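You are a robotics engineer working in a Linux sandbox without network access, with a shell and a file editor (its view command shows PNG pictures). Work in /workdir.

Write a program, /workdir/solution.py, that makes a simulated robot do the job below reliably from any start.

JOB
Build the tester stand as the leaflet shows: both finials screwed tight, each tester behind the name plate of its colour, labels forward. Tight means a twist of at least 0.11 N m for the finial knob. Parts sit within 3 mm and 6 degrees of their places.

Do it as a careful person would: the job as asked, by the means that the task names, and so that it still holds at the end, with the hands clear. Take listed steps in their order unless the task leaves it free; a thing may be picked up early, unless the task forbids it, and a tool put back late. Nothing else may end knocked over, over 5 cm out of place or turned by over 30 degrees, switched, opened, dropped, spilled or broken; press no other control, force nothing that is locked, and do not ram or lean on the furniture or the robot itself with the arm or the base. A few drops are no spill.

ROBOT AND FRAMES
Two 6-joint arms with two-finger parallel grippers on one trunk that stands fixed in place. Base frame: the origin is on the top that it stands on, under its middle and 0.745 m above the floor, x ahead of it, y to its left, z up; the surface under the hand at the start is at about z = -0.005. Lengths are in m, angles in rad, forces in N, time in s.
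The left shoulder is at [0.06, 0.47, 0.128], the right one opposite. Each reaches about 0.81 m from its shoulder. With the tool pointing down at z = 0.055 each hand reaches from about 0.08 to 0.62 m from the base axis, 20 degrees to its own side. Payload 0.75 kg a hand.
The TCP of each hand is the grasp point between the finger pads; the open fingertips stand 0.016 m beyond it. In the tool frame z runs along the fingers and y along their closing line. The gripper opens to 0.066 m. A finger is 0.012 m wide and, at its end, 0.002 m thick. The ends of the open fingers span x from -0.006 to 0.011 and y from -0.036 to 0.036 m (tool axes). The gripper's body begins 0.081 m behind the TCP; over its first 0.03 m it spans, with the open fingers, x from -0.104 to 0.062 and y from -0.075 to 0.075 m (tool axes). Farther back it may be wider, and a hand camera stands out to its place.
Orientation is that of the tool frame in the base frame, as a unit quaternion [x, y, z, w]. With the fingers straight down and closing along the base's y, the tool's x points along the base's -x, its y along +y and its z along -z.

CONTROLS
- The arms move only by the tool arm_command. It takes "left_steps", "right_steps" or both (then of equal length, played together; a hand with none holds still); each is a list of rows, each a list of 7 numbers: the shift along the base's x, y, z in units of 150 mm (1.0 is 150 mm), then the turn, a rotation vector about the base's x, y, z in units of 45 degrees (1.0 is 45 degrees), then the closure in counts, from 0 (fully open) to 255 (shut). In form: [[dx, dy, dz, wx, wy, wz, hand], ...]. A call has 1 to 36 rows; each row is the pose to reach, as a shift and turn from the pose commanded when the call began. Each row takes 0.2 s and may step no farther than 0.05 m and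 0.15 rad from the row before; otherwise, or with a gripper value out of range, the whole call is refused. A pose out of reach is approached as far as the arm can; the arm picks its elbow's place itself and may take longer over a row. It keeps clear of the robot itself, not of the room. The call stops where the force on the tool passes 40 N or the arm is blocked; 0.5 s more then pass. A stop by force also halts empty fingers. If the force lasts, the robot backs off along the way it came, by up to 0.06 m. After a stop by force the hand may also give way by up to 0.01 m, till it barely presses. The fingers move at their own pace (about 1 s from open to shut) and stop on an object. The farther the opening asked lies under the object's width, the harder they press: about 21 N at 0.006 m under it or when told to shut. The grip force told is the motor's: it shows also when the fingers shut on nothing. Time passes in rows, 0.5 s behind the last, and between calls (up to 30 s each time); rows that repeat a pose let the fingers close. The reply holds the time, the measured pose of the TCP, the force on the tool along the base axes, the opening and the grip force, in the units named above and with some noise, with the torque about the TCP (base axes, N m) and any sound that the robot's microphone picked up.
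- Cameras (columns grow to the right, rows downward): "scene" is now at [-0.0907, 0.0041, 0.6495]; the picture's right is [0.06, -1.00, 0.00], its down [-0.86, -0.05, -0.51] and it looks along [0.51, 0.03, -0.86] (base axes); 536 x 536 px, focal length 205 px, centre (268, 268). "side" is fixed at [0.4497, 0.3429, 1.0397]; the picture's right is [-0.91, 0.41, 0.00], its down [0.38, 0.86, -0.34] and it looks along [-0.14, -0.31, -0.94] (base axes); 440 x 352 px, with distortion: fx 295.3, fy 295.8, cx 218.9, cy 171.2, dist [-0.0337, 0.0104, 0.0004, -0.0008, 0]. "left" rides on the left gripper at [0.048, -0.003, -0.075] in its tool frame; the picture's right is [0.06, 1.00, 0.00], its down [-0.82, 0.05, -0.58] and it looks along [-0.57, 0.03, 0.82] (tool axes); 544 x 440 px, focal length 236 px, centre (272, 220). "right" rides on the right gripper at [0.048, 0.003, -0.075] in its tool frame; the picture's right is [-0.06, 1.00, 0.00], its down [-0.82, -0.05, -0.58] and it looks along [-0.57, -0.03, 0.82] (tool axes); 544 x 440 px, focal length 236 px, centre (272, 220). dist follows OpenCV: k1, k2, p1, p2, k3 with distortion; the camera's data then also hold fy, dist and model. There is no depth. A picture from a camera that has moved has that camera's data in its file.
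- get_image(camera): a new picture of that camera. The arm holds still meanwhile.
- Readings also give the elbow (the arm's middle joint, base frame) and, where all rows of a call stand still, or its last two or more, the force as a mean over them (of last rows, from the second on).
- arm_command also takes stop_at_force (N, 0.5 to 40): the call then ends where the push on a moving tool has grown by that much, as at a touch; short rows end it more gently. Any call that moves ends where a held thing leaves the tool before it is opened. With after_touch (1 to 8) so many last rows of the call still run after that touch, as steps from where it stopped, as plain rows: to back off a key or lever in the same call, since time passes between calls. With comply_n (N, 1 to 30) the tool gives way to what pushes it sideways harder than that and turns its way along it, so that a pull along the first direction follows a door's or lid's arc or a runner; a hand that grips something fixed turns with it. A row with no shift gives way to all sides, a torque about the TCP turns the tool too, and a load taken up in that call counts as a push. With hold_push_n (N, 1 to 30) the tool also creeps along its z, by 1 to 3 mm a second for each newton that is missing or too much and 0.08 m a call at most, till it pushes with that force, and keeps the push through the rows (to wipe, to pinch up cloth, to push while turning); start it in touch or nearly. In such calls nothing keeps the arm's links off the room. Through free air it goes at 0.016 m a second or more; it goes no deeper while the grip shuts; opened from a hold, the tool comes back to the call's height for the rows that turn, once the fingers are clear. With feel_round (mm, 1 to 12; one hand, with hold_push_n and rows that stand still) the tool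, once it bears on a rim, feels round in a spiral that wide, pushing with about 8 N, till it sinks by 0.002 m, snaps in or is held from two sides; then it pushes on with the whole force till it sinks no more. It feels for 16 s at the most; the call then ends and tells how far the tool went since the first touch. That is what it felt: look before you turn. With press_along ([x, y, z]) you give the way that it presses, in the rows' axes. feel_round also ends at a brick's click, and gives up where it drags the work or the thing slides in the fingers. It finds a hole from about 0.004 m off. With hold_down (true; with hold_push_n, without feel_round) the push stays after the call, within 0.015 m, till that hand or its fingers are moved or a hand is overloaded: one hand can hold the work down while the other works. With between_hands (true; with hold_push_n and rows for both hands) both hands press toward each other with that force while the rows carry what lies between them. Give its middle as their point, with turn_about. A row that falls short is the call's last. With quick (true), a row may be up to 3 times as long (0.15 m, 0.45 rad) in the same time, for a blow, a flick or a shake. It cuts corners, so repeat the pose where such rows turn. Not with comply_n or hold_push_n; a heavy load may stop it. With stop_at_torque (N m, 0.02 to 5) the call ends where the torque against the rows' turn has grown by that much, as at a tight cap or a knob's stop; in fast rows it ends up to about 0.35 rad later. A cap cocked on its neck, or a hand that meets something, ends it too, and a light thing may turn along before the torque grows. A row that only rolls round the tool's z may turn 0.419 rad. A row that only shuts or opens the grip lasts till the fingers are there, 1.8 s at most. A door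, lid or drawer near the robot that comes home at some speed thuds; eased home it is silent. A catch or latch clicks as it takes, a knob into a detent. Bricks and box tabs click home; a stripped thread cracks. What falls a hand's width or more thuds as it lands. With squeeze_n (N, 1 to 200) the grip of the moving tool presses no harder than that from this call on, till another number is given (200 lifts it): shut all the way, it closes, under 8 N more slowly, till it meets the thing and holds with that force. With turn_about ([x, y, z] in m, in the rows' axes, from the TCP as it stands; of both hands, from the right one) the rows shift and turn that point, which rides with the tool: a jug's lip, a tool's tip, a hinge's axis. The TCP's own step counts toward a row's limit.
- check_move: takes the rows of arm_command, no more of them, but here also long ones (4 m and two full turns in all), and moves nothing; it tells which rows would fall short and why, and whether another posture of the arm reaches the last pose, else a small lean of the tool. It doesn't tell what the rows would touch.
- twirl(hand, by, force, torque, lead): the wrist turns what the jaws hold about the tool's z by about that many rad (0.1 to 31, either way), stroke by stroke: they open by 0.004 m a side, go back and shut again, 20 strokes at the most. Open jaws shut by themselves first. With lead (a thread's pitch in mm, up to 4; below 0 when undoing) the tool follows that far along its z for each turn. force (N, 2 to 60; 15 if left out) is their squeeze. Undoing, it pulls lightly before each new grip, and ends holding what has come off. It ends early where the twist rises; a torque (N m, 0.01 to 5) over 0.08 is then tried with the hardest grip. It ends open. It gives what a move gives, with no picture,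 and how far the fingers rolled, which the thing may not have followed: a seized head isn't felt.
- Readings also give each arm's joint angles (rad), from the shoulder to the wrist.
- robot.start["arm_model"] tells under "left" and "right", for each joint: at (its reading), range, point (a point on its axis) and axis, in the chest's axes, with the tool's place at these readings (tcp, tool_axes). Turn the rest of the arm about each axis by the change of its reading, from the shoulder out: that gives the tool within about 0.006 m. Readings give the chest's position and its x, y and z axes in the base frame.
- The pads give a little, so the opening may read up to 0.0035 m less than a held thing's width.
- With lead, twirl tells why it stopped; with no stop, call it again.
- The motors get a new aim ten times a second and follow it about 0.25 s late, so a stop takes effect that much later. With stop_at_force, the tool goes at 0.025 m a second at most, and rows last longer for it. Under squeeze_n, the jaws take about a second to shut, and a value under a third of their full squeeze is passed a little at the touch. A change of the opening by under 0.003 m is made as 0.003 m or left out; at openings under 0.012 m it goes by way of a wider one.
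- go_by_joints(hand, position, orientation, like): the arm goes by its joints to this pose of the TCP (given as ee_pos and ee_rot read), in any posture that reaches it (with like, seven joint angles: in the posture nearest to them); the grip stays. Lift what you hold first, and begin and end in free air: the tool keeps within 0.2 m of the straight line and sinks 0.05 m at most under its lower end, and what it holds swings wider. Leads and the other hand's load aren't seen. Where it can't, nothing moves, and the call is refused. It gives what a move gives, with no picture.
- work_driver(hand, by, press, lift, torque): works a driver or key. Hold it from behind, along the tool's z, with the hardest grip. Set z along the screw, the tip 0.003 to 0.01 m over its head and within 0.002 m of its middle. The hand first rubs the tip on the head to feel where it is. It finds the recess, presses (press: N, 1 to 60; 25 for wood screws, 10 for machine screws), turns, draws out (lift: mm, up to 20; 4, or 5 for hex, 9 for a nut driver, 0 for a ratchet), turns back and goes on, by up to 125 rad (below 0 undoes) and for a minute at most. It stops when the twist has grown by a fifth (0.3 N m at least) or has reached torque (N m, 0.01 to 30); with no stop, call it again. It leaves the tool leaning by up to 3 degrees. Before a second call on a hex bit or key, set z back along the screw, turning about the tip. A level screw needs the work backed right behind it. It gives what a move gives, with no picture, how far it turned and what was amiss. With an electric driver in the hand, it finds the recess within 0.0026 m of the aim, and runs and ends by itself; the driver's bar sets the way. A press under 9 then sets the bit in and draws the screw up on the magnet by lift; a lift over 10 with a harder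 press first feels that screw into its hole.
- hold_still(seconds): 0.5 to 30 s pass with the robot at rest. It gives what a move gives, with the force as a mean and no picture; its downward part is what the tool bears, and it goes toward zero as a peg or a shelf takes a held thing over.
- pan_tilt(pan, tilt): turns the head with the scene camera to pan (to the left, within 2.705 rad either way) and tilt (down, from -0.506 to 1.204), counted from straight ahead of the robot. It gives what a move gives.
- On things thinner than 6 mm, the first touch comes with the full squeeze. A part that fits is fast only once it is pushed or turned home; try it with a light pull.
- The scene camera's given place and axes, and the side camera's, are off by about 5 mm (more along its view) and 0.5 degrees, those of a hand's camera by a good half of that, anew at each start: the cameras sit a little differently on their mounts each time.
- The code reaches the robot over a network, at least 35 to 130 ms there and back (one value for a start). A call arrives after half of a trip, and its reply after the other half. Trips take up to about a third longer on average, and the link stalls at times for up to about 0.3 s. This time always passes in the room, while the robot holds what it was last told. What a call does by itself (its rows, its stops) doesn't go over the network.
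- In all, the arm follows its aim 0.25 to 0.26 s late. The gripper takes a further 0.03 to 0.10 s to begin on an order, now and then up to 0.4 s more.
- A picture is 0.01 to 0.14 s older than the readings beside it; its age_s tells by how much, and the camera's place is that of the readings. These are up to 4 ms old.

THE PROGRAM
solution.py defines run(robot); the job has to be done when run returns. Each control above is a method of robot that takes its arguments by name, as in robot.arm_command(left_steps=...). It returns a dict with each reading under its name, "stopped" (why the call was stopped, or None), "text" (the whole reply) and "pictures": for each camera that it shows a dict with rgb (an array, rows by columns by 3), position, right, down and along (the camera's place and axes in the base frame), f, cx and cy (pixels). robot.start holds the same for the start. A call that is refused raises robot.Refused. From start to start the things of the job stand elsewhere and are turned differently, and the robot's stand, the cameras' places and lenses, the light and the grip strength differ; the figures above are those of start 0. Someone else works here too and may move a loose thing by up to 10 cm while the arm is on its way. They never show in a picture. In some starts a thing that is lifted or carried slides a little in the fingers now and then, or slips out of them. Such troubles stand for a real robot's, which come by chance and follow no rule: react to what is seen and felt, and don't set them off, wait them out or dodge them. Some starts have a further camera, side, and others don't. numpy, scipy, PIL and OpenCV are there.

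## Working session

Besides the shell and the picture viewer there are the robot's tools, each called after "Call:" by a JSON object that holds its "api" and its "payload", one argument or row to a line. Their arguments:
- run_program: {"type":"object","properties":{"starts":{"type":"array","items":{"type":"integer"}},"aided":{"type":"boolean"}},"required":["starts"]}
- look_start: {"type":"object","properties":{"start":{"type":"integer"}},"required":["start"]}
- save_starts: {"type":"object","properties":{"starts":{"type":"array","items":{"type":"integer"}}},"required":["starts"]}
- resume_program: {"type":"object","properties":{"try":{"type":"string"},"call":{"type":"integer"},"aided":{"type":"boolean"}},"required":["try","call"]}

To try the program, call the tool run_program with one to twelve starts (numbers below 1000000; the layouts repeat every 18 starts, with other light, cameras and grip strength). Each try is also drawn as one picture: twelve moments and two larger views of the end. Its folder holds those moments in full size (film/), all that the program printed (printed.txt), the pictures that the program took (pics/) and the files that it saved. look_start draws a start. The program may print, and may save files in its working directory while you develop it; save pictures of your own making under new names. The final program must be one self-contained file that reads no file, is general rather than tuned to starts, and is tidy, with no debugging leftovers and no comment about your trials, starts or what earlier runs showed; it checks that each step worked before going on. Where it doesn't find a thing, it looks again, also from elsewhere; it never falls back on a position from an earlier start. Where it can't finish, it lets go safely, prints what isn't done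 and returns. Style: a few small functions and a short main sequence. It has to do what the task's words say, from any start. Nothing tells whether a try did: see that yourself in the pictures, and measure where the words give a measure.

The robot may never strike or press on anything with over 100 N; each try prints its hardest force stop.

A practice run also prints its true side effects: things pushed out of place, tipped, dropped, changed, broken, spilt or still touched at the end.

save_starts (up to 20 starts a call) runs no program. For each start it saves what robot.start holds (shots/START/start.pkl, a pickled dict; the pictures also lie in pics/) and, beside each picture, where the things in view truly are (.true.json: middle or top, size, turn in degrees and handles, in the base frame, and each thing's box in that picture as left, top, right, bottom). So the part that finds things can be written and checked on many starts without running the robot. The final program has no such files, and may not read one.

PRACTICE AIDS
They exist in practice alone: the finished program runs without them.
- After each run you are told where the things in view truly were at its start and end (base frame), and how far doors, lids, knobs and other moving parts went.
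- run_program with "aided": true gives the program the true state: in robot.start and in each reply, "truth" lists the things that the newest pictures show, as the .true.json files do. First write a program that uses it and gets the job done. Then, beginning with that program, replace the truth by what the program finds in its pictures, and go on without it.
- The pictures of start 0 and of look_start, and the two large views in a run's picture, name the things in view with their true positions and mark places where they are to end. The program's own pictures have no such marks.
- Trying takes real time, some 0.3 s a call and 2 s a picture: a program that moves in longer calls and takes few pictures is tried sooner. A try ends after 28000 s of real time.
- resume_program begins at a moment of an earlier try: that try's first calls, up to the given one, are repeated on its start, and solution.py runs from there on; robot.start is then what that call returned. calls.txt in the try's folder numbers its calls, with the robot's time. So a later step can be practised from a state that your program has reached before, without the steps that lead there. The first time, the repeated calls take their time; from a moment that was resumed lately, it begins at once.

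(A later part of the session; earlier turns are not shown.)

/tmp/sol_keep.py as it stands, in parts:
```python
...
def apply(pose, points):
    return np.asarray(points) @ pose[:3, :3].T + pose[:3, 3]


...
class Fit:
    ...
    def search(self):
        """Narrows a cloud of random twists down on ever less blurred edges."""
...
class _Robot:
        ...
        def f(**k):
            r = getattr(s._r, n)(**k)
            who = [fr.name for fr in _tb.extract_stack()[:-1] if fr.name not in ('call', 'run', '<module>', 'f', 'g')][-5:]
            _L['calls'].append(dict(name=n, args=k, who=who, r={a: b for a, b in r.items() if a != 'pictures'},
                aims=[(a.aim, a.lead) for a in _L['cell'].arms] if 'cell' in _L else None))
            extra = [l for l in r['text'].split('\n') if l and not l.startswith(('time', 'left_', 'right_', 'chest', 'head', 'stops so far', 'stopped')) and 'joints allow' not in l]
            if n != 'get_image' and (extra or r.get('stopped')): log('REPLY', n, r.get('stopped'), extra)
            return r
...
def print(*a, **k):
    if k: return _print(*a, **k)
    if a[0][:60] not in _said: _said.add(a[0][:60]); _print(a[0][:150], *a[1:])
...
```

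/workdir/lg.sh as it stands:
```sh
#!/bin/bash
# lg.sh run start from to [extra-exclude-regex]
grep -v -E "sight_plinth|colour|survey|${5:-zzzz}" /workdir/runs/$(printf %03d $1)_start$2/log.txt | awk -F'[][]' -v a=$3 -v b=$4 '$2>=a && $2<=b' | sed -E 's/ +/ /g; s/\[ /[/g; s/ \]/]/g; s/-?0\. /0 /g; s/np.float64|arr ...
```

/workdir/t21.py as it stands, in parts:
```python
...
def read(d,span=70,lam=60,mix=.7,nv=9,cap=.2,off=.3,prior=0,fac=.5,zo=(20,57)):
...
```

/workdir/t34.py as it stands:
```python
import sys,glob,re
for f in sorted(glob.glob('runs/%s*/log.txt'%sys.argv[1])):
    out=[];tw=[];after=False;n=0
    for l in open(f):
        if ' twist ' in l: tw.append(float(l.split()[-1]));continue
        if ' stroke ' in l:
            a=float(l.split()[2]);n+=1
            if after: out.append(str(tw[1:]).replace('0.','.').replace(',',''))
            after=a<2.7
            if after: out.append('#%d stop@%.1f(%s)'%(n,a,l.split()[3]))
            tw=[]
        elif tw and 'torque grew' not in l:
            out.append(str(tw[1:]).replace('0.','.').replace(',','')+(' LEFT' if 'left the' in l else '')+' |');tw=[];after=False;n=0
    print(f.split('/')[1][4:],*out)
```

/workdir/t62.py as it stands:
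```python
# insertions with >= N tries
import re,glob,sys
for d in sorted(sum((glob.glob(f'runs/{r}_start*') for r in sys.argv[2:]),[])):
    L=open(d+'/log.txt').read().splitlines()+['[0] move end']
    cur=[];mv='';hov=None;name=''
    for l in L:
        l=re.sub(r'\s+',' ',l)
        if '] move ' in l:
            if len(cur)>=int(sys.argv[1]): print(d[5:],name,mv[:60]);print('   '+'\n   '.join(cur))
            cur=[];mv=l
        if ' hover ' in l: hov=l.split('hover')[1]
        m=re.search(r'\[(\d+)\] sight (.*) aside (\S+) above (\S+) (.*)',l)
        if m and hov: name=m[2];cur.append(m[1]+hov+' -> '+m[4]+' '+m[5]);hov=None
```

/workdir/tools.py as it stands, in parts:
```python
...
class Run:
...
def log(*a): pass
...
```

Call:
{"api": "run_program", "payload": {
  "starts": [70,71,72,73,74,75,76,77]
}}

```text
start 70: the program ran to its end; ended at 2181 s after 1073 calls; force stops 0; side effects: none; picture: runs/030_start70/film.png
truly, at the start (base frame, m): display plinth middle [0.305, 0.036, 0.013], turned -88.0 degrees; riser middle [0.376, 0.351, 0.029], turned -95.0 degrees; display post middle [0.455, -0.187, 0.099], turned -95.0 degrees; display post middle [0.441, -0.337, 0.099], turned -95.0 degrees; header card middle [0.468, 0.327, 0.037], turned -89.0 degrees; name plate middle [0.322, 0.252, 0.015], turned -89.0 degrees; tester middle [0.305, -0.288, 0.055], turned -60.0 degrees; name plate middle [0.257, 0.283, 0.015], turned -89.0 degrees; tester middle [0.375, -0.172, 0.055], turned -61.0 degrees; name plate middle [0.32, 0.396, 0.015], turned -89.0 degrees; tester middle [0.366, -0.329, 0.055], turned -85.0 degrees; name plate middle [0.255, 0.363, 0.015], turned -89.0 degrees; tester middle [0.373, -0.255, 0.055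], turned -125.0 degrees; name plate middle [0.321, 0.324, 0.015], turned -89.0 degrees; tester middle [0.312, -0.209, 0.055], turned -110.0 degrees; blotter cup middle [0.461, -0.086, 0.011], turned -5.0 degrees
truly, at the end (base frame, m): display plinth middle [0.211, 0.045, 0.013], turned -109.0 degrees; riser middle [0.235, 0.038, 0.04], turned -109.0 degrees; display post middle [0.242, -0.083, 0.101], turned -110.0 degrees; display post middle [0.314, 0.129, 0.101], turned 70.0 degrees; header card middle [0.278, 0.022, 0.154], turned -109.0 degrees; name plate middle [0.167, 0.139, 0.033], turned -109.0 degrees; tester middle [0.201, 0.129, 0.057], turned -108.0 degrees; name plate middle [0.143, 0.069, 0.033], turned -109.0 degrees; tester middle [0.177, 0.058, 0.057], turned -109.0 degrees; name plate middle [0.119, -0.002, 0.033], turned -109.0 degrees; tester middle [0.152, -0.013, 0.057], turned -109.0 degrees; name plate middle [0.238, 0.105, 0.062], turned -109.0 degrees; tester middle [0.263, 0.096, 0.086], turned -108.0 degrees; name plate middle [0.196, -0.017, 0.062], turned -109.0 degrees; tester middle [0.222, -0.025, 0.086], turned -110.0 degrees; blotter cup middle [0.243, 0.036, 0.089], turned -146.0 degrees
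The stand is built.

start 71: the program ran to its end; ended at 2590 s after 1310 calls; force stops 0; side effects: none; picture: runs/030_start71/film.png
truly, at the start (base frame, m): display plinth middle [0.33, 0.005, 0.011], turned -87.0 degrees; riser middle [0.377, 0.292, 0.027], turned -87.0 degrees; display post middle [0.468, -0.206, 0.097], turned -94.0 degrees; display post middle [0.458, -0.356, 0.097], turned -94.0 degrees; header card middle [0.449, 0.296, 0.035], turned -87.0 degrees; name plate middle [0.306, 0.216, 0.013], turned -87.0 degrees; tester middle [0.321, -0.311, 0.053], turned -59.0 degrees; name plate middle [0.24, 0.245, 0.013], turned -87.0 degrees; tester middle [0.393, -0.201, 0.053], turned -69.0 degrees; name plate middle [0.298, 0.36, 0.013], turned -87.0 degrees; tester middle [0.383, -0.351, 0.053], turned -84.0 degrees; name plate middle [0.235, 0.324, 0.013], turned -87.0 degrees; tester middle [0.388, -0.276, 0.053], turned -124.0 degrees; name plate middle [0.302, 0.288, 0.013], turned -87.0 degrees; tester middle [0.328, -0.241, 0.053], turned 39.0 degrees; blotter cup middle [0.483, -0.263, 0.056], turned -145.0 degrees
truly, at the end (base frame, m): display plinth middle [0.23, -0.008, 0.011], turned -87.0 degrees; riser middle [0.255, -0.006, 0.038], turned -87.0 degrees; display post middle [0.305, -0.116, 0.099], turned 92.0 degrees; display post middle [0.294, 0.107, 0.099], turned 92.0 degrees; header card middle [0.299, -0.005, 0.152], turned -87.0 degrees; name plate middle [0.154, 0.063, 0.031], turned -87.0 degrees; tester middle [0.189, 0.066, 0.055], turned -86.0 degrees; name plate middle [0.158, -0.012, 0.031], turned -87.0 degrees; tester middle [0.192, -0.009, 0.055], turned -88.0 degrees; name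 plate middle [0.162, -0.087, 0.031], turned -87.0 degrees; tester middle [0.196, -0.084, 0.055], turned -87.0 degrees; name plate middle [0.232, 0.057, 0.06], turned -87.0 degrees; tester middle [0.26, 0.059, 0.084], turned -87.0 degrees; name plate middle [0.239, -0.071, 0.06], turned -87.0 degrees; tester middle [0.266, -0.069, 0.084], turned -86.0 degrees; blotter cup middle [0.263, -0.005, 0.087], turned -97.0 degrees
Trouble: the finial of the left post is not where it should be.
Trouble: the right arm did not get there (stopped in row 6 (right hand): the held thing left the tool; the commanded pose is now the measured one).
Trouble: no hand can bring the blotter cup to its place.
The stand is built.

start 72: the program ran to its end; ended at 2026 s after 972 calls; force stops 0; side effects: none; picture: runs/030_start72/film.png
truly, at the start (base frame, m): display plinth middle [0.223, 0.002, 0.006], turned 82.0 degrees; riser middle [0.313, 0.385, 0.022], turned -102.0 degrees; display post middle [0.394, -0.207, 0.093], turned -93.0 degrees; display post middle [0.387, -0.357, 0.093], turned -93.0 degrees; header card middle [0.397, 0.286, 0.03], turned -90.0 degrees; name plate middle [0.25, 0.214, 0.008], turned -90.0 degrees; tester middle [0.249, -0.316, 0.048], turned -58.0 degrees; name plate middle [0.185, 0.246, 0.008], turned -90.0 degrees; tester middle [0.319, -0.204, 0.048], turned -68.0 degrees; name plate middle [0.251, 0.358, 0.008], turned -90.0 degrees; tester middle [0.312, -0.354, 0.048], turned -83.0 degrees; name plate middle [0.186, 0.326, 0.008], turned -90.0 degrees; tester middle [0.326, -0.262, 0.048], turned -8.0 degrees; name plate middle [0.25, 0.286, 0.008], turned -90.0 degrees; tester middle [0.253, -0.236, 0.048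], turned -108.0 degrees; blotter cup middle [0.477, -0.317, 0.005], turned 87.0 degrees
truly, at the end (base frame, m): display plinth middle [0.223, 0.002, 0.006], turned 82.0 degrees; riser middle [0.199, 0.006, 0.033], turned 82.0 degrees; display post middle [0.139, -0.1, 0.095], turned 82.0 degrees; display post middle [0.169, 0.122, 0.095], turned 81.0 degrees; header card middle [0.154, 0.012, 0.147], turned 82.0 degrees; name plate middle [0.285, -0.082, 0.026], turned 82.0 degrees; tester middle [0.25, -0.077, 0.05], turned 82.0 degrees; name plate middle [0.295, -0.007, 0.026], turned 83.0 degrees; tester middle [0.26, -0.003, 0.05], turned 83.0 degrees; name plate middle [0.304, 0.066, 0.026], turned 82.0 degrees; tester middle [0.27, 0.072, 0.05], turned 81.0 degrees; name plate middle [0.209, -0.06, 0.055], turned 83.0 degrees; tester middle [0.183, -0.056, 0.079], turned 80.0 degrees; name plate middle [0.227, 0.067, 0.055], turned 82.0 degrees; tester middle [0.199, 0.071, 0.079], turned 81.0 degrees; blotter cup middle [0.19, 0.007, 0.082], turned -19.0 degrees
The stand is built.

start 73: the program ran to its end; ended at 2365 s after 1186 calls; force stops 0; side effects: none; picture: runs/030_start73/film.png
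truly, at the start (base frame, m): display plinth middle [0.344, -0.106, 0.014], turned -88.0 degrees; riser middle [0.372, 0.178, 0.03], turned -92.0 degrees; display post middle [0.427, -0.319, 0.101], turned -95.0 degrees; display post middle [0.414, -0.468, 0.101], turned -95.0 degrees; header card middle [0.444, 0.175, 0.038], turned -92.0 degrees; name plate middle [0.295, 0.108, 0.016], turned -92.0 degrees; tester middle [0.294, -0.414, 0.056], turned 173.0 degrees; name plate middle [0.231, 0.143, 0.016], turned -92.0 degrees; tester middle [0.34, -0.297, 0.056], turned 92.0 degrees; name plate middle [0.3, 0.252, 0.016], turned -92.0 degrees; tester middle [0.339, -0.461, 0.056], turned -85.0 degrees; name plate middle [0.234, 0.223, 0.016], turned -92.0 degrees; tester middle [0.346, -0.387, 0.056], turned -125.0 degrees; name plate middle [0.297, 0.18, 0.016], turned -92.0 degrees; tester middle [0.283, -0.323, 0.056], turned -38.0 degrees; blotter cup middle [0.416, -0.414, 0.059], turned 144.0 degrees
truly, at the end (base frame, m): display plinth middle [0.165, -0.079, 0.014], turned -88.0 degrees; riser middle [0.19, -0.078, 0.041], turned -88.0 degrees; display post middle [0.23, 0.036, 0.103], turned 92.0 degrees; display post middle [0.239, -0.188, 0.103], turned -89.0 degrees; header card middle [0.234, -0.076, 0.155], turned -88.0 degrees; name plate middle [0.09, -0.007, 0.034], turned -88.0 degrees; tester middle [0.124, -0.006, 0.058], turned -87.0 degrees; name plate middle [0.093, -0.081, 0.034], turned -88.0 degrees; tester middle [0.127, -0.081, 0.058], turned -87.0 degrees; name plate middle [0.096, -0.157, 0.034], turned -88.0 degrees; tester middle [0.132, -0.156, 0.058], turned -90.0 degrees; name plate middle [0.168, -0.015, 0.063],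 turned -87.0 degrees; tester middle [0.195, -0.013, 0.087], turned -86.0 degrees; name plate middle [0.173, -0.143, 0.063], turned -88.0 degrees; tester middle [0.2, -0.141, 0.087], turned -87.0 degrees; blotter cup middle [0.199, -0.077, 0.09], turned 149.0 degrees
The stand is built.

start 74: the program ran to its end; ended at 2066 s after 1009 calls; force stops 0; side effects: none; picture: runs/030_start74/film.png
truly, at the start (base frame, m): display plinth middle [0.342, -0.011, 0.016], turned -99.0 degrees; riser middle [0.392, 0.286, 0.032], turned -89.0 degrees; display post middle [0.413, -0.22, 0.103], turned -96.0 degrees; display post middle [0.397, -0.369, 0.103], turned -96.0 degrees; header card middle [0.464, 0.287, 0.04], turned -89.0 degrees; name plate middle [0.318, 0.212, 0.018], turned -89.0 degrees; tester middle [0.272, -0.332, 0.058], turned -80.0 degrees; name plate middle [0.252, 0.243, 0.018], turned -89.0 degrees; tester middle [0.338, -0.212, 0.058], turned -71.0 degrees; name plate middle [0.315, 0.356, 0.018], turned -89.0 degrees; tester middle [0.323, -0.361, 0.058], turned -86.0 degrees; name plate middle [0.251, 0.323, 0.018], turned -89.0 degrees; tester middle [0.33, -0.286, 0.058], turned -126.0 degrees; name plate middle [0.317, 0.284, 0.018], turned -89.0 degrees; tester middle [0.27, -0.24, 0.058], turned -111.0 degrees; blotter cup middle [0.15, -0.335, 0.047], turned 163.0 degrees
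truly, at the end (base frame, m): display plinth middle [0.217, -0.002, 0.016], turned -93.0 degrees; riser middle [0.242, -0.003, 0.043], turned -93.0 degrees; display post middle [0.293, 0.106, 0.105], turned -94.0 degrees; display post middle [0.281, -0.117, 0.105], turned -94.0 degrees; header card middle [0.287, -0.005, 0.157], turned -93.0 degrees; name plate middle [0.149, 0.077, 0.036], turned -93.0 degrees; tester middle [0.184, 0.076, 0.06], turned -93.0 degrees; name plate middle [0.144, 0.002, 0.036], turned -93.0 degrees; tester middle [0.18, 0.001, 0.06], turned -92.0 degrees; name plate middle [0.141, -0.073, 0.036], turned -93.0 degrees; tester middle [0.176, -0.074, 0.06], turned -93.0 degrees; name plate middle [0.226, 0.062, 0.065], turned -94.0 degrees; tester middle [0.253, 0.061, 0.089], turned -93.0 degrees; name plate middle [0.219, -0.065, 0.065], turned -93.0 degrees; tester middle [0.247, -0.066, 0.089], turned -94.0 degrees; blotter cup middle [0.25, -0.002, 0.092], turned -109.0 degrees
The stand is built.

start 75: the program ran to its end; ended at 2088 s after 1049 calls; force stops 0; side effects: none; picture: runs/030_start75/film.png
truly, at the start (base frame, m): display plinth middle [0.325, 0.065, 0.011], turned -151.0 degrees; riser middle [0.37, 0.366, 0.027], turned -84.0 degrees; display post middle [0.447, -0.135, 0.097], turned -84.0 degrees; display post middle [0.464, -0.284, 0.097], turned -84.0 degrees; header card middle [0.442, 0.374, 0.035], turned -84.0 degrees; name plate middle [0.303, 0.286, 0.013], turned -84.0 degrees; tester middle [0.325, -0.284, 0.053], turned -83.0 degrees; name plate middle [0.235, 0.311, 0.013], turned -84.0 degrees; tester middle [0.372, -0.143, 0.053], turned -59.0 degrees; name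 plate middle [0.288, 0.429, 0.013], turned -84.0 degrees; tester middle [0.408, -0.32, 0.053], turned 46.0 degrees; name plate middle [0.227, 0.391, 0.013], turned -84.0 degrees; tester middle [0.381, -0.218, 0.053], turned -114.0 degrees; name plate middle [0.296, 0.358, 0.013], turned -84.0 degrees; tester middle [0.312, -0.185, 0.053], turned -99.0 degrees; blotter cup middle [0.334, -0.361, 0.042], turned 88.0 degrees
truly, at the end (base frame, m): display plinth middle [0.205, 0.061, 0.011], turned -118.0 degrees; riser middle [0.227, 0.049, 0.038], turned -118.0 degrees; display post middle [0.32, 0.126, 0.099], turned -119.0 degrees; display post middle [0.214, -0.071, 0.099], turned 61.0 degrees; header card middle [0.267, 0.027, 0.152], turned -118.0 degrees; name plate middle [0.177, 0.161, 0.031], turned -118.0 degrees; tester middle [0.209, 0.145, 0.055], turned -118.0 degrees; name plate middle [0.142, 0.094, 0.031], turned -118.0 degrees; tester middle [0.172, 0.079, 0.055], turned -116.0 degrees; name plate middle [0.106, 0.03, 0.031], turned -118.0 degrees; tester middle [0.138, 0.013, 0.055], turned -117.0 degrees; name plate middle [0.241, 0.113, 0.06], turned -118.0 degrees; tester middle [0.265, 0.101, 0.084], turned -117.0 degrees; name plate middle [0.18, 0.002, 0.06], turned -118.0 degrees; tester middle [0.204, -0.012, 0.084], turned -118.0 degrees; blotter cup middle [0.235, 0.045, 0.087], turned 44.0 degrees
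Trouble: the right arm did not get there (stopped in row 8 (right hand): the held thing left the tool; the commanded pose is now the measured one).
The stand is built.

start 76: the program ran to its end; ended at 2423 s after 1246 calls; force stops 0; side effects: none; picture: runs/030_start76/film.png
truly, at the start (base frame, m): display plinth middle [0.327, 0.064, 0.015], turned -84.0 degrees; riser middle [0.357, 0.353, 0.031], turned -86.0 degrees; display post middle [0.49, -0.121, 0.101], turned -80.0 degrees; display post middle [0.515, -0.269, 0.101], turned -80.0 degrees; header card middle [0.429, 0.359, 0.039], turned -86.0 degrees; name plate middle [0.288, 0.275, 0.017], turned -86.0 degrees; tester middle [0.371, -0.258, 0.057], turned -45.0 degrees; name plate middle [0.221, 0.302, 0.017], turned -86.0 degrees; tester middle [0.416, -0.134, 0.057], turned -55.0 degrees; name plate middle [0.277, 0.419, 0.017], turned -86.0 degrees; tester middle [0.441, -0.282, 0.057], turned -70.0 degrees; name plate middle [0.214, 0.382, 0.017], turned -86.0 degrees; tester middle [0.443, -0.215, 0.057], turned 110.0 degrees; name plate middle [0.282, 0.347, 0.017], turned -86.0 degrees; tester middle [0.358, -0.179, 0.057], turned -95.0 degrees; blotter cup middle [0.522, -0.385, 0.013], turned 11.0 degrees
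truly, at the end (base frame, m): display plinth middle [0.199, 0.042, 0.015], turned -109.0 degrees; riser middle [0.223, 0.034, 0.042], turned -109.0 degrees; display post middle [0.302, 0.125, 0.103], turned -110.0 degrees; display post middle [0.229, -0.087, 0.103], turned -110.0 degrees; header card middle [0.265, 0.019, 0.156], turned -109.0 degrees; name plate middle [0.155, 0.135, 0.035], turned -109.0 degrees; tester middle [0.188, 0.125, 0.059], turned -109.0 degrees; name plate middle [0.131, 0.064, 0.035], turned -108.0 degrees; tester middle [0.164, 0.054, 0.059], turned -107.0 degrees; name plate middle [0.106, -0.006, 0.035], turned -109.0 degrees; tester middle [0.14, -0.017, 0.059], turned -109.0 degrees; name plate middle [0.226, 0.101, 0.064], turned -109.0 degrees; tester middle [0.252, 0.092, 0.088], turned -109.0 degrees; name plate middle [0.184, -0.021, 0.064], turned -109.0 degrees; tester middle [0.21, -0.029, 0.088], turned -110.0 degrees; blotter cup middle [0.231, 0.032, 0.091], turned 105.0 degrees
Trouble: the fingers missed the finial of the left post.
Trouble: the left arm did not get there (stopped in row 5 (left hand): the held thing left the tool; the commanded pose is now the measured one).
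The stand is built.

start 77: the program ran to its end; ended at 2649 s after 1345 calls; force stops 0; side effects: none; picture: runs/030_start77/film.png
truly, at the start (base frame, m): display plinth middle [0.289, -0.004, 0.01], turned -88.0 degrees; riser middle [0.341, 0.277, 0.026], turned -83.0 degrees; display post middle [0.451, -0.208, 0.097], turned -84.0 degrees; display post middle [0.467, -0.357, 0.097], turned -84.0 degrees; header card middle [0.412, 0.286, 0.034], turned -83.0 degrees; name plate middle [0.275, 0.196, 0.012], turned -83.0 degrees; tester middle [0.322, -0.356, 0.052], turned -139.0 degrees; name plate middle [0.207, 0.22, 0.012], turned -83.0 degrees; tester middle [0.377, -0.216, 0.052], turned -59.0 degrees; name plate middle [0.258, 0.339, 0.012], turned -83.0 degrees; tester middle [0.392, -0.365, 0.052], turned -74.0 degrees; name plate middle [0.197, 0.299, 0.012], turned -83.0 degrees; tester middle [0.403, -0.289, 0.052], turned -135.0 degrees; name plate middle [0.266, 0.268, 0.012], turned -83.0 degrees; tester middle [0.316, -0.257, 0.052], turned -99.0 degrees; blotter cup middle [0.538, -0.298, 0.009], turned -86.0 degrees
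truly, at the end (base frame, m): display plinth middle [0.174, 0.002, 0.01], turned -94.0 degrees; riser middle [0.2, 0.001, 0.037], turned -94.0 degrees; display post middle [0.251, 0.109, 0.099], turned -94.0 degrees; display post middle [0.237, -0.114, 0.099], turned -95.0 degrees; header card middle [0.244, -0.002, 0.151], turned -94.0 degrees; name plate middle [0.107, 0.081, 0.03], turned -94.0 degrees; tester middle [0.143, 0.079, 0.054], turned -95.0 degrees; name plate middle [0.102, 0.006, 0.03], turned -94.0 degrees; tester middle [0.137, 0.005, 0.054], turned -94.0 degrees; name plate middle [0.098, -0.068, 0.03], turned -94.0 degrees; tester middle [0.133, -0.07, 0.054], turned -94.0 degrees; name plate middle [0.184, 0.066, 0.059], turned -94.0 degrees; tester middle [0.211, 0.065, 0.083], turned -93.0 degrees; name plate middle [0.176, -0.062, 0.059], turned -94.0 degrees; tester middle [0.204, -0.063, 0.083], turned -95.0 degrees; blotter cup middle [0.207, 0.001, 0.086], turned -119.0 degrees
Trouble: the header card sits too far askew in the fingers.
The stand is built.
```

```bash
cd /workdir; python3 t34.py 030; for s in 71 75 76 77; do echo == $s; grep -h TROUBLE runs/030_start$s/log.txt | sed 's/; the commanded pose is now the measured one//' | cut -c1-210; done; python3 t62.py 4 030 | cut -c1-130; grep -h END runs/030_*/log.txt
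```

```text
start70 #6 stop@1.4(-0.06) [.42] | #6 stop@1.3(-0.28) [.28] |
start71 #6 stop@1.4(-0.16) [.29] | #6 stop@1.4(-0.07) [.34] |
start72 #6 stop@1.4(-0.28) [.36] | #6 stop@1.3(-0.17) [.28] |
start73 #6 stop@1.6(-0.12) [.15 .19 .27] | #6 stop@1.5(-0.23) [.22 .24] |
start74 #6 stop@1.5(-0.1) [.33] | #6 stop@1.4(-0.19) [.44] |
start75 #6 stop@1.4(-0.07) [.42] | #6 stop@1.4(-0.22) [.23 .34] |
start76 #6 stop@1.3(-0.2) [.28] | #6 stop@1.3(-0.14) [.36] |
start77 #6 stop@1.4(-0.14) [.48] | #6 stop@1.5(-0.11) [.2 .28] |
== 71
[76] TROUBLE the finial of the left post is not where it should be ['assemble', 'set_ready', 'carry_out', 'grasp', 'check_resting']
[836] TROUBLE the right arm did not get there (stopped in row 6 (right hand): the held thing left the tool) ['carry_out', 'transfer', 'slide', 'follow', 'command']
[965] TROUBLE no hand can bring the blotter cup to its place ['<module>', 'run', 'run', 'assemble', 'bring']
== 75
[824] TROUBLE the right arm did not get there (stopped in row 8 (right hand): the held thing left the tool) ['carry_out', 'transfer', 'slide', 'follow', 'command']
== 76
[92] TROUBLE the fingers missed the finial of the left post ['run', 'assemble', 'set_ready', 'carry_out', 'grasp']
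[351] TROUBLE the left arm did not get there (stopped in row 5 (left hand): the held thing left the tool) ['transfer', 'start_thread', 'travel', 'follow', 'command']
== 77
[501] TROUBLE the header card sits too far askew in the fingers ['assemble', 'bring', 'carry_out', 'transfer', 'insert']
[518] TROUBLE the header card sits too far askew in the fingers ['assemble', 'bring', 'carry_out', 'transfer', 'insert']
030_start71 purple plate [579] move left ((0, 0, 22), -30, 40, 270) 0.07 0.23 [236.53
   596 [-0.51 -0.32 3.04 0.27 0.12 -0.18] [ 1.51 0.03 21.69] -> 25.4 [-4.73 0.86 24.84 1.35 1.42 -0.38]
   604 [-0.43 -0.32 13.84 0.14 0.04 0.21] -> 12.2 [ 1.35 -2.12 11.94 -0.61 -2.14 0.25]
   619 [-0.07 -0.39 11.3 -0.3 0.06 -0.11] -> 8.0 [ 1.2 0.7 7.84 0.03 -3.28 -0.12]
   635 [-0.34 0.16 12.06 -0.44 -0.01 0.18] -> 10.7 [ 1.24 -2.86 10.07 -1.83 -0.49 0.31]
   653 [-0.32 0.4 12.24 -0.11 0.18 0.03] -> 6.9 [ 0.78 -0.6 6.83 -0.15 -1.65 0.02]
   668 [-0.09 0.58 12.61 -0.1 0.67 0.34] -> 3.2 [ 0.83 0.67 2.88 -0.82 -1.14 -0.45]
030_start71 green tester [1196] move right ((0, 0, 46), 25, 30, 120) 0.03 0.06 [195.1
   1224 [ 0.17 -0.3 17.94 0.32 0.02 -0.12] -> 13.1 [-1.18 1.27 12.98 0.02 0.63 1.22]
   1239 [-0.14 0.21 17.91 0.25 0.06 0.16] -> 12.5 [-0.36 0.7 12.38 0.4 -0.41 -0.02]
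   1254 [-0.04 0.12 17.09 0.1 -0.56 0. ] -> 12.9 [ 0.68 -0.77 12.54 0.13 -1.3 0.31]
   1270 [-0.32 -0.02 19.02 -0.16 0.61 0.13] -> 0.3 [-1.32 0.08 -0.2 -0.93 1.47 0.1 ]
030_start73 riser [165] move left ((0, 0, 27), -20, 56, 180) 0.05 0.1 [190.94 
   191 [ 0.16 -0.54 11.3 -0.54 -0. 0.01] -> 6.1 [ 0.29 -1.36 2.95 -1.9 -0.03 0.07]
   205 [ 0.57 0.19 11.13 -0.58 -0.29 0.05] -> 5.7 [ 0.92 -0.56 2.73 -1.69 -0.34 0.03]
   219 [ 0.03 0.17 10.12 -0.33 -0.15 -0.17] -> 5.5 [ 1.23 -0.32 5.4 0.01 -0.23 0.03]
   232 [-0.34 0.29 10.41 0.16 0.34 0.03] -> 6.8 [-1.52 -1.72 6.58 0.03 0.31 0.2 ]
   249 [-0.38 -1.71 10.2 0.04 -0.41 0.03] -> 7.2 [ 1.08 -6.5 3.51 -2.1 -0.52 0.32]
   267 [ 0.06 0.09 8.98 0.35 -0.07 -0.05] -> 7.0 [ 1.26 -7.48 3.36 -2.14 -0.28 0.11]
   281 [-0.26 -0.05 11.65 -0.92 -0.21 -0.32] -> -0.1 [-0.03 0.15 -0.25 0.06 -0.15 0.06]
030_start76 pink tester [1043] move right ((0, 0, 46), 25, 30, 120) 0.03 0.06 [168.5
   1070 [-0.4 -0.34 19.5 -0.22 -0. -0.03] -> 11.9 [-2.44 0.41 11.45 0.06 1.85 1.4 ]
   1087 [ 0.05 -0.21 17.22 -0.04 -0.07 -0.16] -> 12.8 [-2.66 1.4 12.44 0.38 1.21 -1.22]
   1101 [-0. 0.08 19.11 0.62 0.28 0.29] -> 12.9 [-1.83 0.87 12.36 1.24 1.75 0.44]
   1117 [ 0.31 0.1 16.69 0.48 -0.32 0.02] -> 13.6 [-3.16 2.09 13.03 0.73 2.23 1.27]
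   1133 [ 0.34 0.45 17.35 -0.02 -0.19 0.01] -> 15.5 [-0.78 5.06 15.17 0.96 0.84 -0.18]
   1153 [-0.67 -0.31 17.28 0.11 0.11 -0.1 ] -> -0.8 [-2.43 0.04 -1.1 0.72 0.98 -0.06]
030_start77 left post [227] move right ((0, 0, 150), 30, 22, 0) 0.03 0.08 [251.94 
   259 [ 0.21 2.43 29.21 0.32 0.25 -0.1 ] -> 27.9 [ 1.27 9.53 27.58 1.6 0.05 -0.29]
   278 [-1.26 -2.41 28.26 -0.67 0.67 0.11] -> 27.0 [ 0.66 2.77 26.98 -0.3 -0.08 -0.28]
   293 [ 0.44 0.25 27.45 0.42 -0.38 -0.1 ] -> 27.7 [ 2.7 8.87 27.13 2.81 -0.65 -0.16]
   308 [ 0.44 0.18 27.31 0.44 0.12 -0.23] -> 26.5 [ 0.65 9.65 26.1 2.14 -0.61 -0.57]
   326 [-0.64 -0.26 28.11 0.09 -0.17 0.04] -> 26.7 [ 2.17 10.92 26.25 1.5 -1.01 -0.04]
   344 [-0.47 -0.55 28.07 0.3 -0.2 0.13] -> 24.9 [ 0.32 4.46 24.58 1.16 -0.6 -1.27]
   360 [-0.12 -0.03 30.05 -0.05 -0.33 -0.21] -> 25.1 [ 0.18 4.24 24.8 -0.68 -1.24 -1.09]
   380 [-0.28 0.32 30.7 0.16 -0.15 0.06] -> 1.4 [-0.07 2.99 1.32 0.43 -0.13 -0.68]
030_start77 header card [423] move left ((0, 0, 62), 15, 3, 0) 0.03 0.08 [245.44 -2.
   451 [ 0.31 -0.48 77. 0.19 -0.22 0.15] -> 75.7 [ 0.54 4.46 62.1 7.25 -0.7 -0.72]
   468 [ 0.04 0.27 76.13 -0.11 0.25 0.08] -> 75.7 [-0.03 2.68 62.16 7.28 -0.15 -0.33]
   484 [ 0.43 0.07 77.74 -0.17 -0.36 -0.18] -> 75.3 [ 1.7 3.03 62.5 6.82 -0.93 -1.33]
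   498 [-0.02 -0.51 77.72 -0.72 -0.29 0.05] -> 76.6 [-2.69 0.28 73.27 1.71 -0.92 -0.67]
   516 [-0.03 0.11 13.7 -0.39 -0.19 -0.02] -> 106.2 [-5.63 40.69 22.7 50.86 6.63 0.23]
[1073] END cpu 276 wall 2560 sim 2181 pics 221
[1310] END cpu 358 wall 2876 sim 2590 pics 303
[972] END cpu 221 wall 2432 sim 2026 pics 199
[1186] END cpu 256 wall 2633 sim 2365 pics 244
[1009] END cpu 263 wall 2467 sim 2066 pics 206
[1049] END cpu 295 wall 2473 sim 2088 pics 219
[1246] END cpu 367 wall 2844 sim 2423 pics 275
[1345] END cpu 313 wall 2952 sim 2649 pics 286
```

```bash
cd /workdir && W=130 ./lg.sh 30 77 240 310 "fit |label|colour" | head -50; W=150 ./lg.sh 30 77 423 640 "fit |label|colour|sink" | head -60
```

```text
[244] sight left post aside 1.9 above 52.6 [-0.03 -1.92 52.3 -1.29 -0.4 0.91]
[252] hover [0.21 2.43 29.21 0.32 0.25 -0.1]
[253] sink 5 [-0.4 1. -1.] [4.6, 10.4, 1.4]
[254] sink 10 [-0.1 3.2 -1.9] [0.2, 3.9, 5.0]
[255] sink 15 [-0.2 3.5 -2.] [-1.3, -0.3, 5.6]
[256] sink 20 [0 4. -1.9] [0.8, 1.9, 9.7]
[259] sight left post aside 9.6 above 27.9 [1.27 9.53 27.58 1.6 0.05 -0.29]
[262] sight left post aside 11.1 above 52.7 [0.78 11.06 52.33 1.83 0.18 0.07]
[270] hover [-1.26 -2.41 28.26 -0.67 0.67 0.11]
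[271] sink 5 [0.9 1.6 -1.3] [2.4, 9.4, 6.0]
[272] sink 10 [0.7 2.8 -1.5] [3.3, 8.4, 7.7]
[273] sink 15 [0.6 3.3 -1.6] [2.6, 7.2, 8.8]
[274] sink 20 [0.4 3.9 -1.6] [2.9, 6.7, 9.0]
[275] sink 25 [0.2 4.4 -1.7] [1.3, 4.4, 9.8]
[278] sight left post aside 2.8 above 27.0 [0.66 2.77 26.98 -0.3 -0.08 -0.28]
[281] sight left post aside 5.8 above 56.0 [-0.07 5.76 55.71 1.26 0.23 -0.44]
[287] hover [0.44 0.25 27.45 0.42 -0.38 -0.1]
[288] sink 5 [0.2 0.3 0.] [3.8, 8.7, 1.3]
[289] sink 10 [0.1 1.9 -0.3] [1.3, 5.4, 7.9]
[290] sink 15 [0.1 2.9 -0.5] [3.0, 6.5, 10.3]
[293] sight left post aside 9.3 above 27.7 [2.7 8.87 27.13 2.81 -0.65 -0.16]
[296] sight left post aside 2.4 above 53.0 [1.5 1.87 52.92 0.5 -0.26 -0.01]
[301] hover [0.44 0.18 27.31 0.44 0.12 -0.23]
[302] sink 5 [0.1 0.1 -0.1] [3.3, 10.9, 2.6]
[303] sink 10 [0.2 1.4 -0.5] [1.5, 2.7, 6.1]
[304] sink 15 [0.2 4.3 -1.] [1.0, 5.7, 8.5]
[305] sink 20 [-0.2 5.4 -1.2] [1.5, 5.4, 10.3]
[308] sight left post aside 9.7 above 26.5 [0.65 9.65 26.1 2.14 -0.61 -0.57]
[423] plan header card 40 32 0.08
[423] move left ((0, 0, 62), 15, 3, 0) 0.03 0.08 [245.44 -2.3 118.35] 1.0
[432] at grip [-0.29 0.65 -0.71 -0.15 -0.27 0.33]
[433] gripped header card 1.9 [-0.3 0.55 -1.01 -0.17 -0.26 0.42]
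[439] sight header card aside 4.0 above 100.2 [0.34 -4.02 99.85 0.12 -0.93 1.35]
[444] hover [0.31 -0.48 77. 0.19 -0.22 0.15]
[451] sight header card aside 4.5 above 75.7 [0.54 4.46 62.1 7.25 -0.7 -0.72]
[454] sight header card aside 6.2 above 128.8 [-1.2 6.1 114.61 7.59 -0.57 0.34]
[461] hover [0.04 0.27 76.13 -0.11 0.25 0.08]
[468] sight header card aside 2.7 above 75.7 [-0.03 2.68 62.16 7.28 -0.15 -0.33]
[471] sight header card aside 1.8 above 128.0 [-1.02 1.42 113.59 7.77 -0.08 0.49]
[477] hover [0.43 0.07 77.74 -0.17 -0.36 -0.18]
[484] sight header card aside 3.5 above 75.3 [1.7 3.03 62.5 6.82 -0.93 -1.33]
[487] sight header card aside 3.5 above 127.1 [-0.53 3.44 111.95 8.11 -0.63 -0.1]
[493] hover [-0.02 -0.51 77.72 -0.72 -0.29 0.05]
[498] sight header card aside 2.7 above 76.6 [-2.69 0.28 73.27 1.71 -0.92 -0.67]
[501] sight header card aside 3.7 above 107.9 [-3.54 1.16 103.5 2.3 -0.6 -0.62]
[501] TROUBLE the header card sits too far askew in the fingers ['assemble', 'bring', 'carry_out', 'transfer', 'insert']
[505] sight header card aside 1.8 above 37.7 [-1.29 1.25 37.39 0.12 0.49 -0.17]
[511] hover [-0.03 0.11 13.7 -0.39 -0.19 -0.02]
[516] sight header card aside 41.2 above 106.2 [-5.63 40.69 22.7 50.86 6.63 0.23]
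[518] sight header card aside 40.9 above 204.8 [-3.48 40.55 122.49 49.92 5.89 0.55]
[518] TROUBLE the header card sits too far askew in the fingers ['assemble', 'bring', 'carry_out', 'transfer', 'insert']
[574] STOCK lost ['header card']
[574] STOCK missing []
[574] plan header card 40 32 0.08
[574] move left ((0, 0, 62), -15, 3, 180) 0.03 0.08 [244.98 -2.73 117.07] 1.0
[582] at grip [-0.5 0.01 -0.3 -0.09 0.3 0.03]
[583] gripped header card 1.9 [-1.74 -0.44 -1.86 -0.2 0.84 -0.21]
[589] sight header card aside 1.5 above 98.9 [-0.45 -1.41 98.65 -0.05 1.15 0.71]
[593] hover [-0.13 0.42 76.93 0.32 -0.06 0.07]
[600] sight header card aside 0.7 above 58.9 [-0.22 0.72 58.45 0.26 -0.07 0.]
[616] sight header card aside 1.7 above 1.2 [-0.42 1.62 0.9 -0.16 -0.15 -0.21]
[621] plan finial of the left post 16 2 0.11
[621] move left ((0, 0, 13), 0, 24, 0) 0.05 0.11 [252.44 108.6 190.68] 1.0
[629] at grip [0.08 0.08 0.55 -0.18 -0.4 -0.]
[630] gripped finial of the left post 23.6 [0.19 0.29 0.55 -0.04 -0.33 0.12]
```

```bash
cd /workdir && cat t38.py | head -20; python3 t38.py 30 77:451:130 77:498:130 77:505:130 77:516:130 77:518:130; W=130 ./lg.sh 30 77 511 540 "fit |label|colour" | head -30
```

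```text
# t38.py run start:call:half ...: shows the in-hand fits
from tools import *
ims=[]
for a in sys.argv[2:]:
    k,n,half=map(int,a.split(':'))
    r=Run(sys.argv[1],k);F=[f for f in r.fits if f['n']==n and f['who']=='<genexpr>'];sh=eval(F[0]['shape'])
    for m,_ in F[0]['views']: ims.append(zoom(r,m,apply(F[0]['guess'],sh.middle),half,330,[(sh,F[0]['pose']),(sh,F[2]['pose'])]))
sheet(ims,4)
[511] hover [-0.03 0.11 13.7 -0.39 -0.19 -0.02]
[512] sink 5 [0 -0.5 -4.8] [1.4, -0.1, 2.7]
[513] sink 10 [0.3 0 -9.4] [1.7, 0.5, 3.6]
[514] sink 15 [0.9 -0.2 -10.] [-1.2, 0.3, 9.8]
[516] sight header card aside 41.2 above 106.2 [-5.63 40.69 22.7 50.86 6.63 0.23]
[518] sight header card aside 40.9 above 204.8 [-3.48 40.55 122.49 49.92 5.89 0.55]
[518] TROUBLE the header card sits too far askew in the fingers ['assemble', 'bring', 'carry_out', 'transfer', 'insert']
[520] sink 8.0 [0.4 -0.2 -7.8] [1.7, -1.0, 2.5]
[521] sink 16.0 [0 -0.3 -15.] [0.7, -0.2, 2.5]
[522] sink 24.0 [-0.3 -0.5 -24.2] [0.2, -1.0, 2.0]
[523] sink 32.0 [0.5 -0.8 -31.2] [0.7, 0.6, 2.3]
[524] sink 40.0 [-0.4 -0.7 -39.7] [0.5, 0.0, 2.1]
[525] sink 48.0 [-0.4 -0.6 -47.1] [0.7, -0.2, 2.9]
[526] sink 56.0 [0.4 0.5 -55.8] [0.2, -1.3, 1.4]
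[527] sink 64.0 [0.8 0.1 -63.6] [1.7, 0.2, 2.4]
[528] sink 72.0 [0.2 0 -71.6] [1.7, -0.4, 2.9]
[529] sink 80.0 [0.3 -0.2 -79.9] [1.9, -0.5, 1.7]
[530] sink 88.0 [0.2 -0.3 -87.6] [1.0, -0.1, 2.1]
[531] sink 96.0 [-0.4 -0.5 -95.9] [-0.3, -0.7, 2.9]
[532] sink 104.0 [-0.2 -1.1 -99.8] [-0.7, 1.3, 10.0]
```

View /workdir/v/a.png

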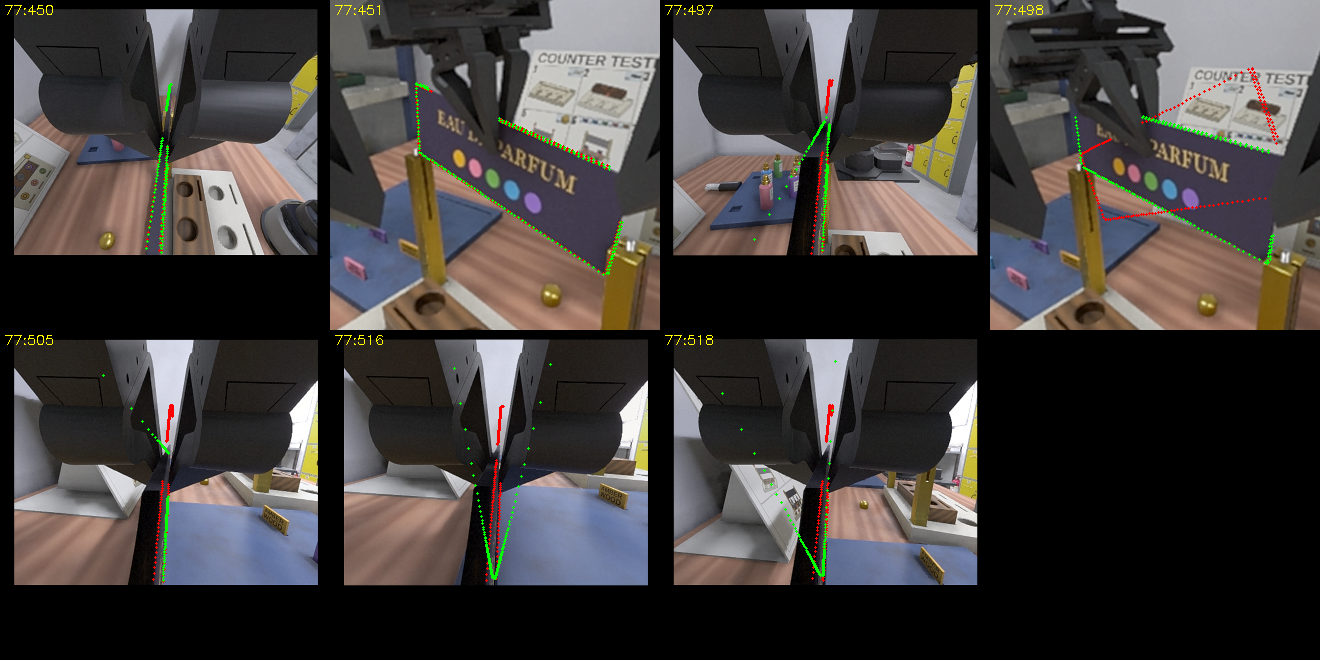

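```bash
cd /workdir && cat src/b_parts.py && cat > t64.py <<'E'
from tools import *
import re
for d in sorted(glob.glob('runs/02[78]_start*')+glob.glob('runs/03*_start*')):
    if not os.path.exists(d+'/log.pkl'): continue
    r=Run(d[5:8],d.split('start')[1]);L=open(d+'/log.txt').read().splitlines();out=[];prev=None;hov=False
    for l in L:
        if ' hover ' in l: hov=True
        m=re.search(r'\[(\d+)\] sight (.*) aside (\S+) above (\S+) \[(.*)\]',l)
        if not m: continue
        if m[2]=='header card':
            n=int(m[1])
            if hov and prev:
                F=[f for f in r.fits if f['n']==prev and f['shape']=='POST'];P=[f for f in r.fits if f['n']==prev and f['shape'].startswith('PLINTH')]
                if len(F)==2:
                    t=[apply(inv(P[0]['pose'])@f['pose'],(0,0,189))[:2]-(x,70) for f,x in zip(F,(-112,112))]
                    v=np.array(m[5].split(),float);sw=(P[0]['pose'][:3,:3].T@v[3:])[1]
                    out.append('L%s R%s q%.1f,%.1f %s sw%.0f'%(t[0].round(1),t[1].round(1),F[0]['quality'],F[1]['quality'],'ok' if float(m[4])<68 else 'XX',sw))
            prev=n
        hov=False
    print(d[5:],'\n            '.join(out))
E
python3 t64.py
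```

```text
# ---------------------------------------------------------------- the parts and the robot's body
# A part's origin is the middle of its foot; its x runs to the right and its front faces -y.

HUES = {"amber": 38, "pink": 335, "green": 112, "blue": 208, "purple": 260}
GOLD, BRASS, WALNUT, BLACK = 43, 40, 20, None
POCKET_DEPTH, SOCKET_DEPTH, GROOVE_DEPTH, SLOT_DEPTH, WELL_DEPTH, STUD_LENGTH = 7, 26, 73, 10, 15, 8
CHAMFER = 1.25


def openings(top, wells, rectangles):
    loops = [circle(x, y, -CHAMFER, 15.6) for x, y in wells]
    loops += [rectangle(x, y, -CHAMFER, *size) for x, y, *size in rectangles]
    return [edge for loop in loops for edge in dark_patch(loop + top)]


PLINTH_OPENINGS = openings((0, 0, 32), [(x, -37) for x in (-75, 0, 75)], [
    *[(x, -72, 41.1, 3.5) for x in (-75, 0, 75)], *[(x, 70, 18.4, 22.4) for x in (-112, 112)], (0, 25, 190.8, 56.8)])
RISER_OPENINGS = [(x, 8) for x in (-64, 0, 64)], [(x, -19.5, 41.1, 3.5) for x in (-64, 64)]
PLINTH = Shape([box(260, 176, (0, 32))], marks=PLINTH_OPENINGS, sunk=CHAMFER)
RISER = Shape([box(190, 56, (0, 36))], box(100, 20, (10, 30)), openings((0, 0, 36), *RISER_OPENINGS), CHAMFER)
PLINTH_AND_RISER = Shape([box(260, 176, (0, 32)), box(190, (-3, 53), (25, 61))], sunk=CHAMFER,
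                         marks=PLINTH_OPENINGS + openings((0, 25, 61), *RISER_OPENINGS))
POST = Shape([box(18, 22, (0, 189)), lathe((2, 189), (2, 197))], box(8, 12, (90, 170)), marks=[
    edge for side in (turn(y=90), turn(z=180) @ turn(y=90))
    for edge in dark_patch(apply(side, rectangle(-152.5, 0, 9, 73, 4)), side[:3, 2])])
HEADER = Shape([box(214, 3, (0, 72))], box(190, 0, (20, 66)))
PLATE = Shape([box(40, 3, (0, 28))], box(33, 0, (14, 25)))
FINIAL = Shape([lathe((11.9, 0), (11.9, 13), (10.25, 16.2), (6.5, 19), (2, 20))], circle(0, 0, 10, 6, 6),
               marks=dark_patch(circle(0, 0, 0, 3, 12)[::-1], (0, 0, -1)))
TESTER = Shape([lathe((15, 0), (15, 60.5), (8, 66)), lathe((9, 66), (9, 77)), lathe((5.9, 77), (5.9, 88))],
               box(14, 14, (12, 56)))
CUP = Shape([lathe((15, 0), (15, 54.5)), lathe((10, 54.5), (10, 94))], box(12, 12, (8, 25)))
ROUND = (FINIAL, TESTER, CUP)
LABEL_SPAN = 70  # degrees from the middle of a tester's label to its edges
MATS = {"left": Shape([box(239, 271, (0, 14))]), "right": Shape([box(238, 260, (0, 14))])}
LEAFLET = Shape([apply(turn(x=-30), box(420, 2, (0, 297)))])
TABLE = Shape([box(1216, 792, (-2, 0))])
WALLS = Shape([box((615, 700), 900, (0, 900)), box((-700, -630), 900, (0, 900)), box(1400, (400, 500), (0, 900))])
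UNEXPLORED = Shape([box((120, 620), (-400, 400), (0, 200)), box((300, 620), (-560, 0), (0, 200)), box((530, 800), 900, (0, 280))])
POLE = Shape([lathe((50, -20), (50, 55)), np.vstack([circle(15, 0, 40, 28), circle(-110, 0, 650, 28)])])

FINGER = Shape([np.array([(7.7, 0, 16), (7.7, 2, 16), (-3.5, 0, 12), (-3.5, 2, 12), (13, 0, -10), (-10, 0, -12), (-22, 5, -58),
                          (-24, 24, -54), (22, 8, -67), (27, 31, -52), *box(44, (8, 28), (-81, -80))])])
PALM = Shape([box(48, 150, (-104, -81)), box((-104, -20), 46, (-138, -88)), box((20, 62), 26, (-102, -68)),
              box(56, 68, (-215, -100))])
LOWER_LINK = Shape([box((-320, 25), 64, 56)])
UPPER_LINK = Shape([np.vstack([lathe((28, 100), (28, 320)), box((40, 85), 90, (275, 325))])])
ARM_BASE = Shape([box((-200, 104), 208, (-20, 20)), lathe((90, 20), (90, 90), (60, 160))])
027_start54 L[ 0.5 -1.5] R[ 1.1 -1.2] q0.6,0.6 ok sw-0
027_start55 L[-0.8  1.1] R[-0.7  1.1] q0.7,0.6 ok sw-0
027_start56 L[-0.5  0.9] R[-0.1  0.7] q0.6,0.5 ok sw0
027_start57 L[-1.2 -1. ] R[-0.2  0.3] q0.6,0.8 ok sw0
027_start58 L[-0.9  0. ] R[-0.9  0.8] q0.6,0.6 ok sw-0
027_start59 L[0.4 0.4] R[ 0.4 -0.6] q0.6,0.6 ok sw0
027_start60 L[-0.1  0.5] R[-0.9 -2.1] q0.6,0.6 XX sw10
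            L[-0.9 -0.2] R[-0.7 -0.9] q0.7,0.8 ok sw-0
027_start61 L[-0.5 -0.5] R[-0.7  1.4] q0.7,0.6 ok sw-0
028_start62 
028_start63 L[1.  0.1] R[ 0.4 -0.7] q0.6,0.6 ok sw-0
028_start64 L[-0.1 -0.7] R[-0.6  0.4] q0.6,0.7 ok sw-0
028_start65 L[-2.7  1.1] R[-1.   1.3] q0.6,0.6 ok sw1
028_start66 L[0.7 0.5] R[1.  1.3] q0.7,0.7 ok sw-1
028_start67 L[0.4 0.6] R[0.5 0.1] q0.6,0.6 ok sw-0
028_start68 L[-0.7  0.6] R[-1.4  0.2] q0.6,0.6 ok sw0
028_start69 L[0.3 1.1] R[ 0.8 -2.1] q0.6,0.7 XX sw-9
            L[0.1 0.2] R[ 1.3 -3.2] q0.6,0.7 XX sw-6
            L[0.1 0.3] R[-1.5  1.3] q0.6,0.7 XX sw6
            L[-0.2  0.6] R[-0.5  0.1] q0.6,0.7 ok sw-0
030_start70 L[-2.1  0.1] R[-1.3  0.6] q0.6,0.6 ok sw1
030_start71 L[-0.2  0.2] R[-0.1  0.4] q0.6,0.7 ok sw0
030_start72 L[ 0.7 -0.9] R[-0.7 -0.1] q0.6,0.6 ok sw-0
030_start73 L[-0.7  0.5] R[-0.7  1.3] q0.6,0.7 ok sw-0
030_start74 L[-0.2  0.1] R[0.1 0.6] q0.5,0.6 ok sw-0
030_start75 L[-1.8 -1.9] R[-0.7 -0.5] q0.6,0.7 ok sw-1
030_start76 L[-0.6  0.1] R[-0.8  0.5] q0.5,0.6 ok sw0
030_start77 L[-2.3  2.1] R[ 0.1 -0.5] q0.6,0.6 XX sw7
            L[-4.3  3.3] R[ 0.  -0.3] q0.6,0.7 XX sw7
            L[-5.6  3.9] R[ 0.1 -0.7] q0.6,0.7 XX sw7
            L[-5.9  4.1] R[ 0.2 -0.5] q0.6,0.7 XX sw2
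            L[0.7 0.2] R[ 0.4 -1.3] q0.6,0.6 ok sw0
```

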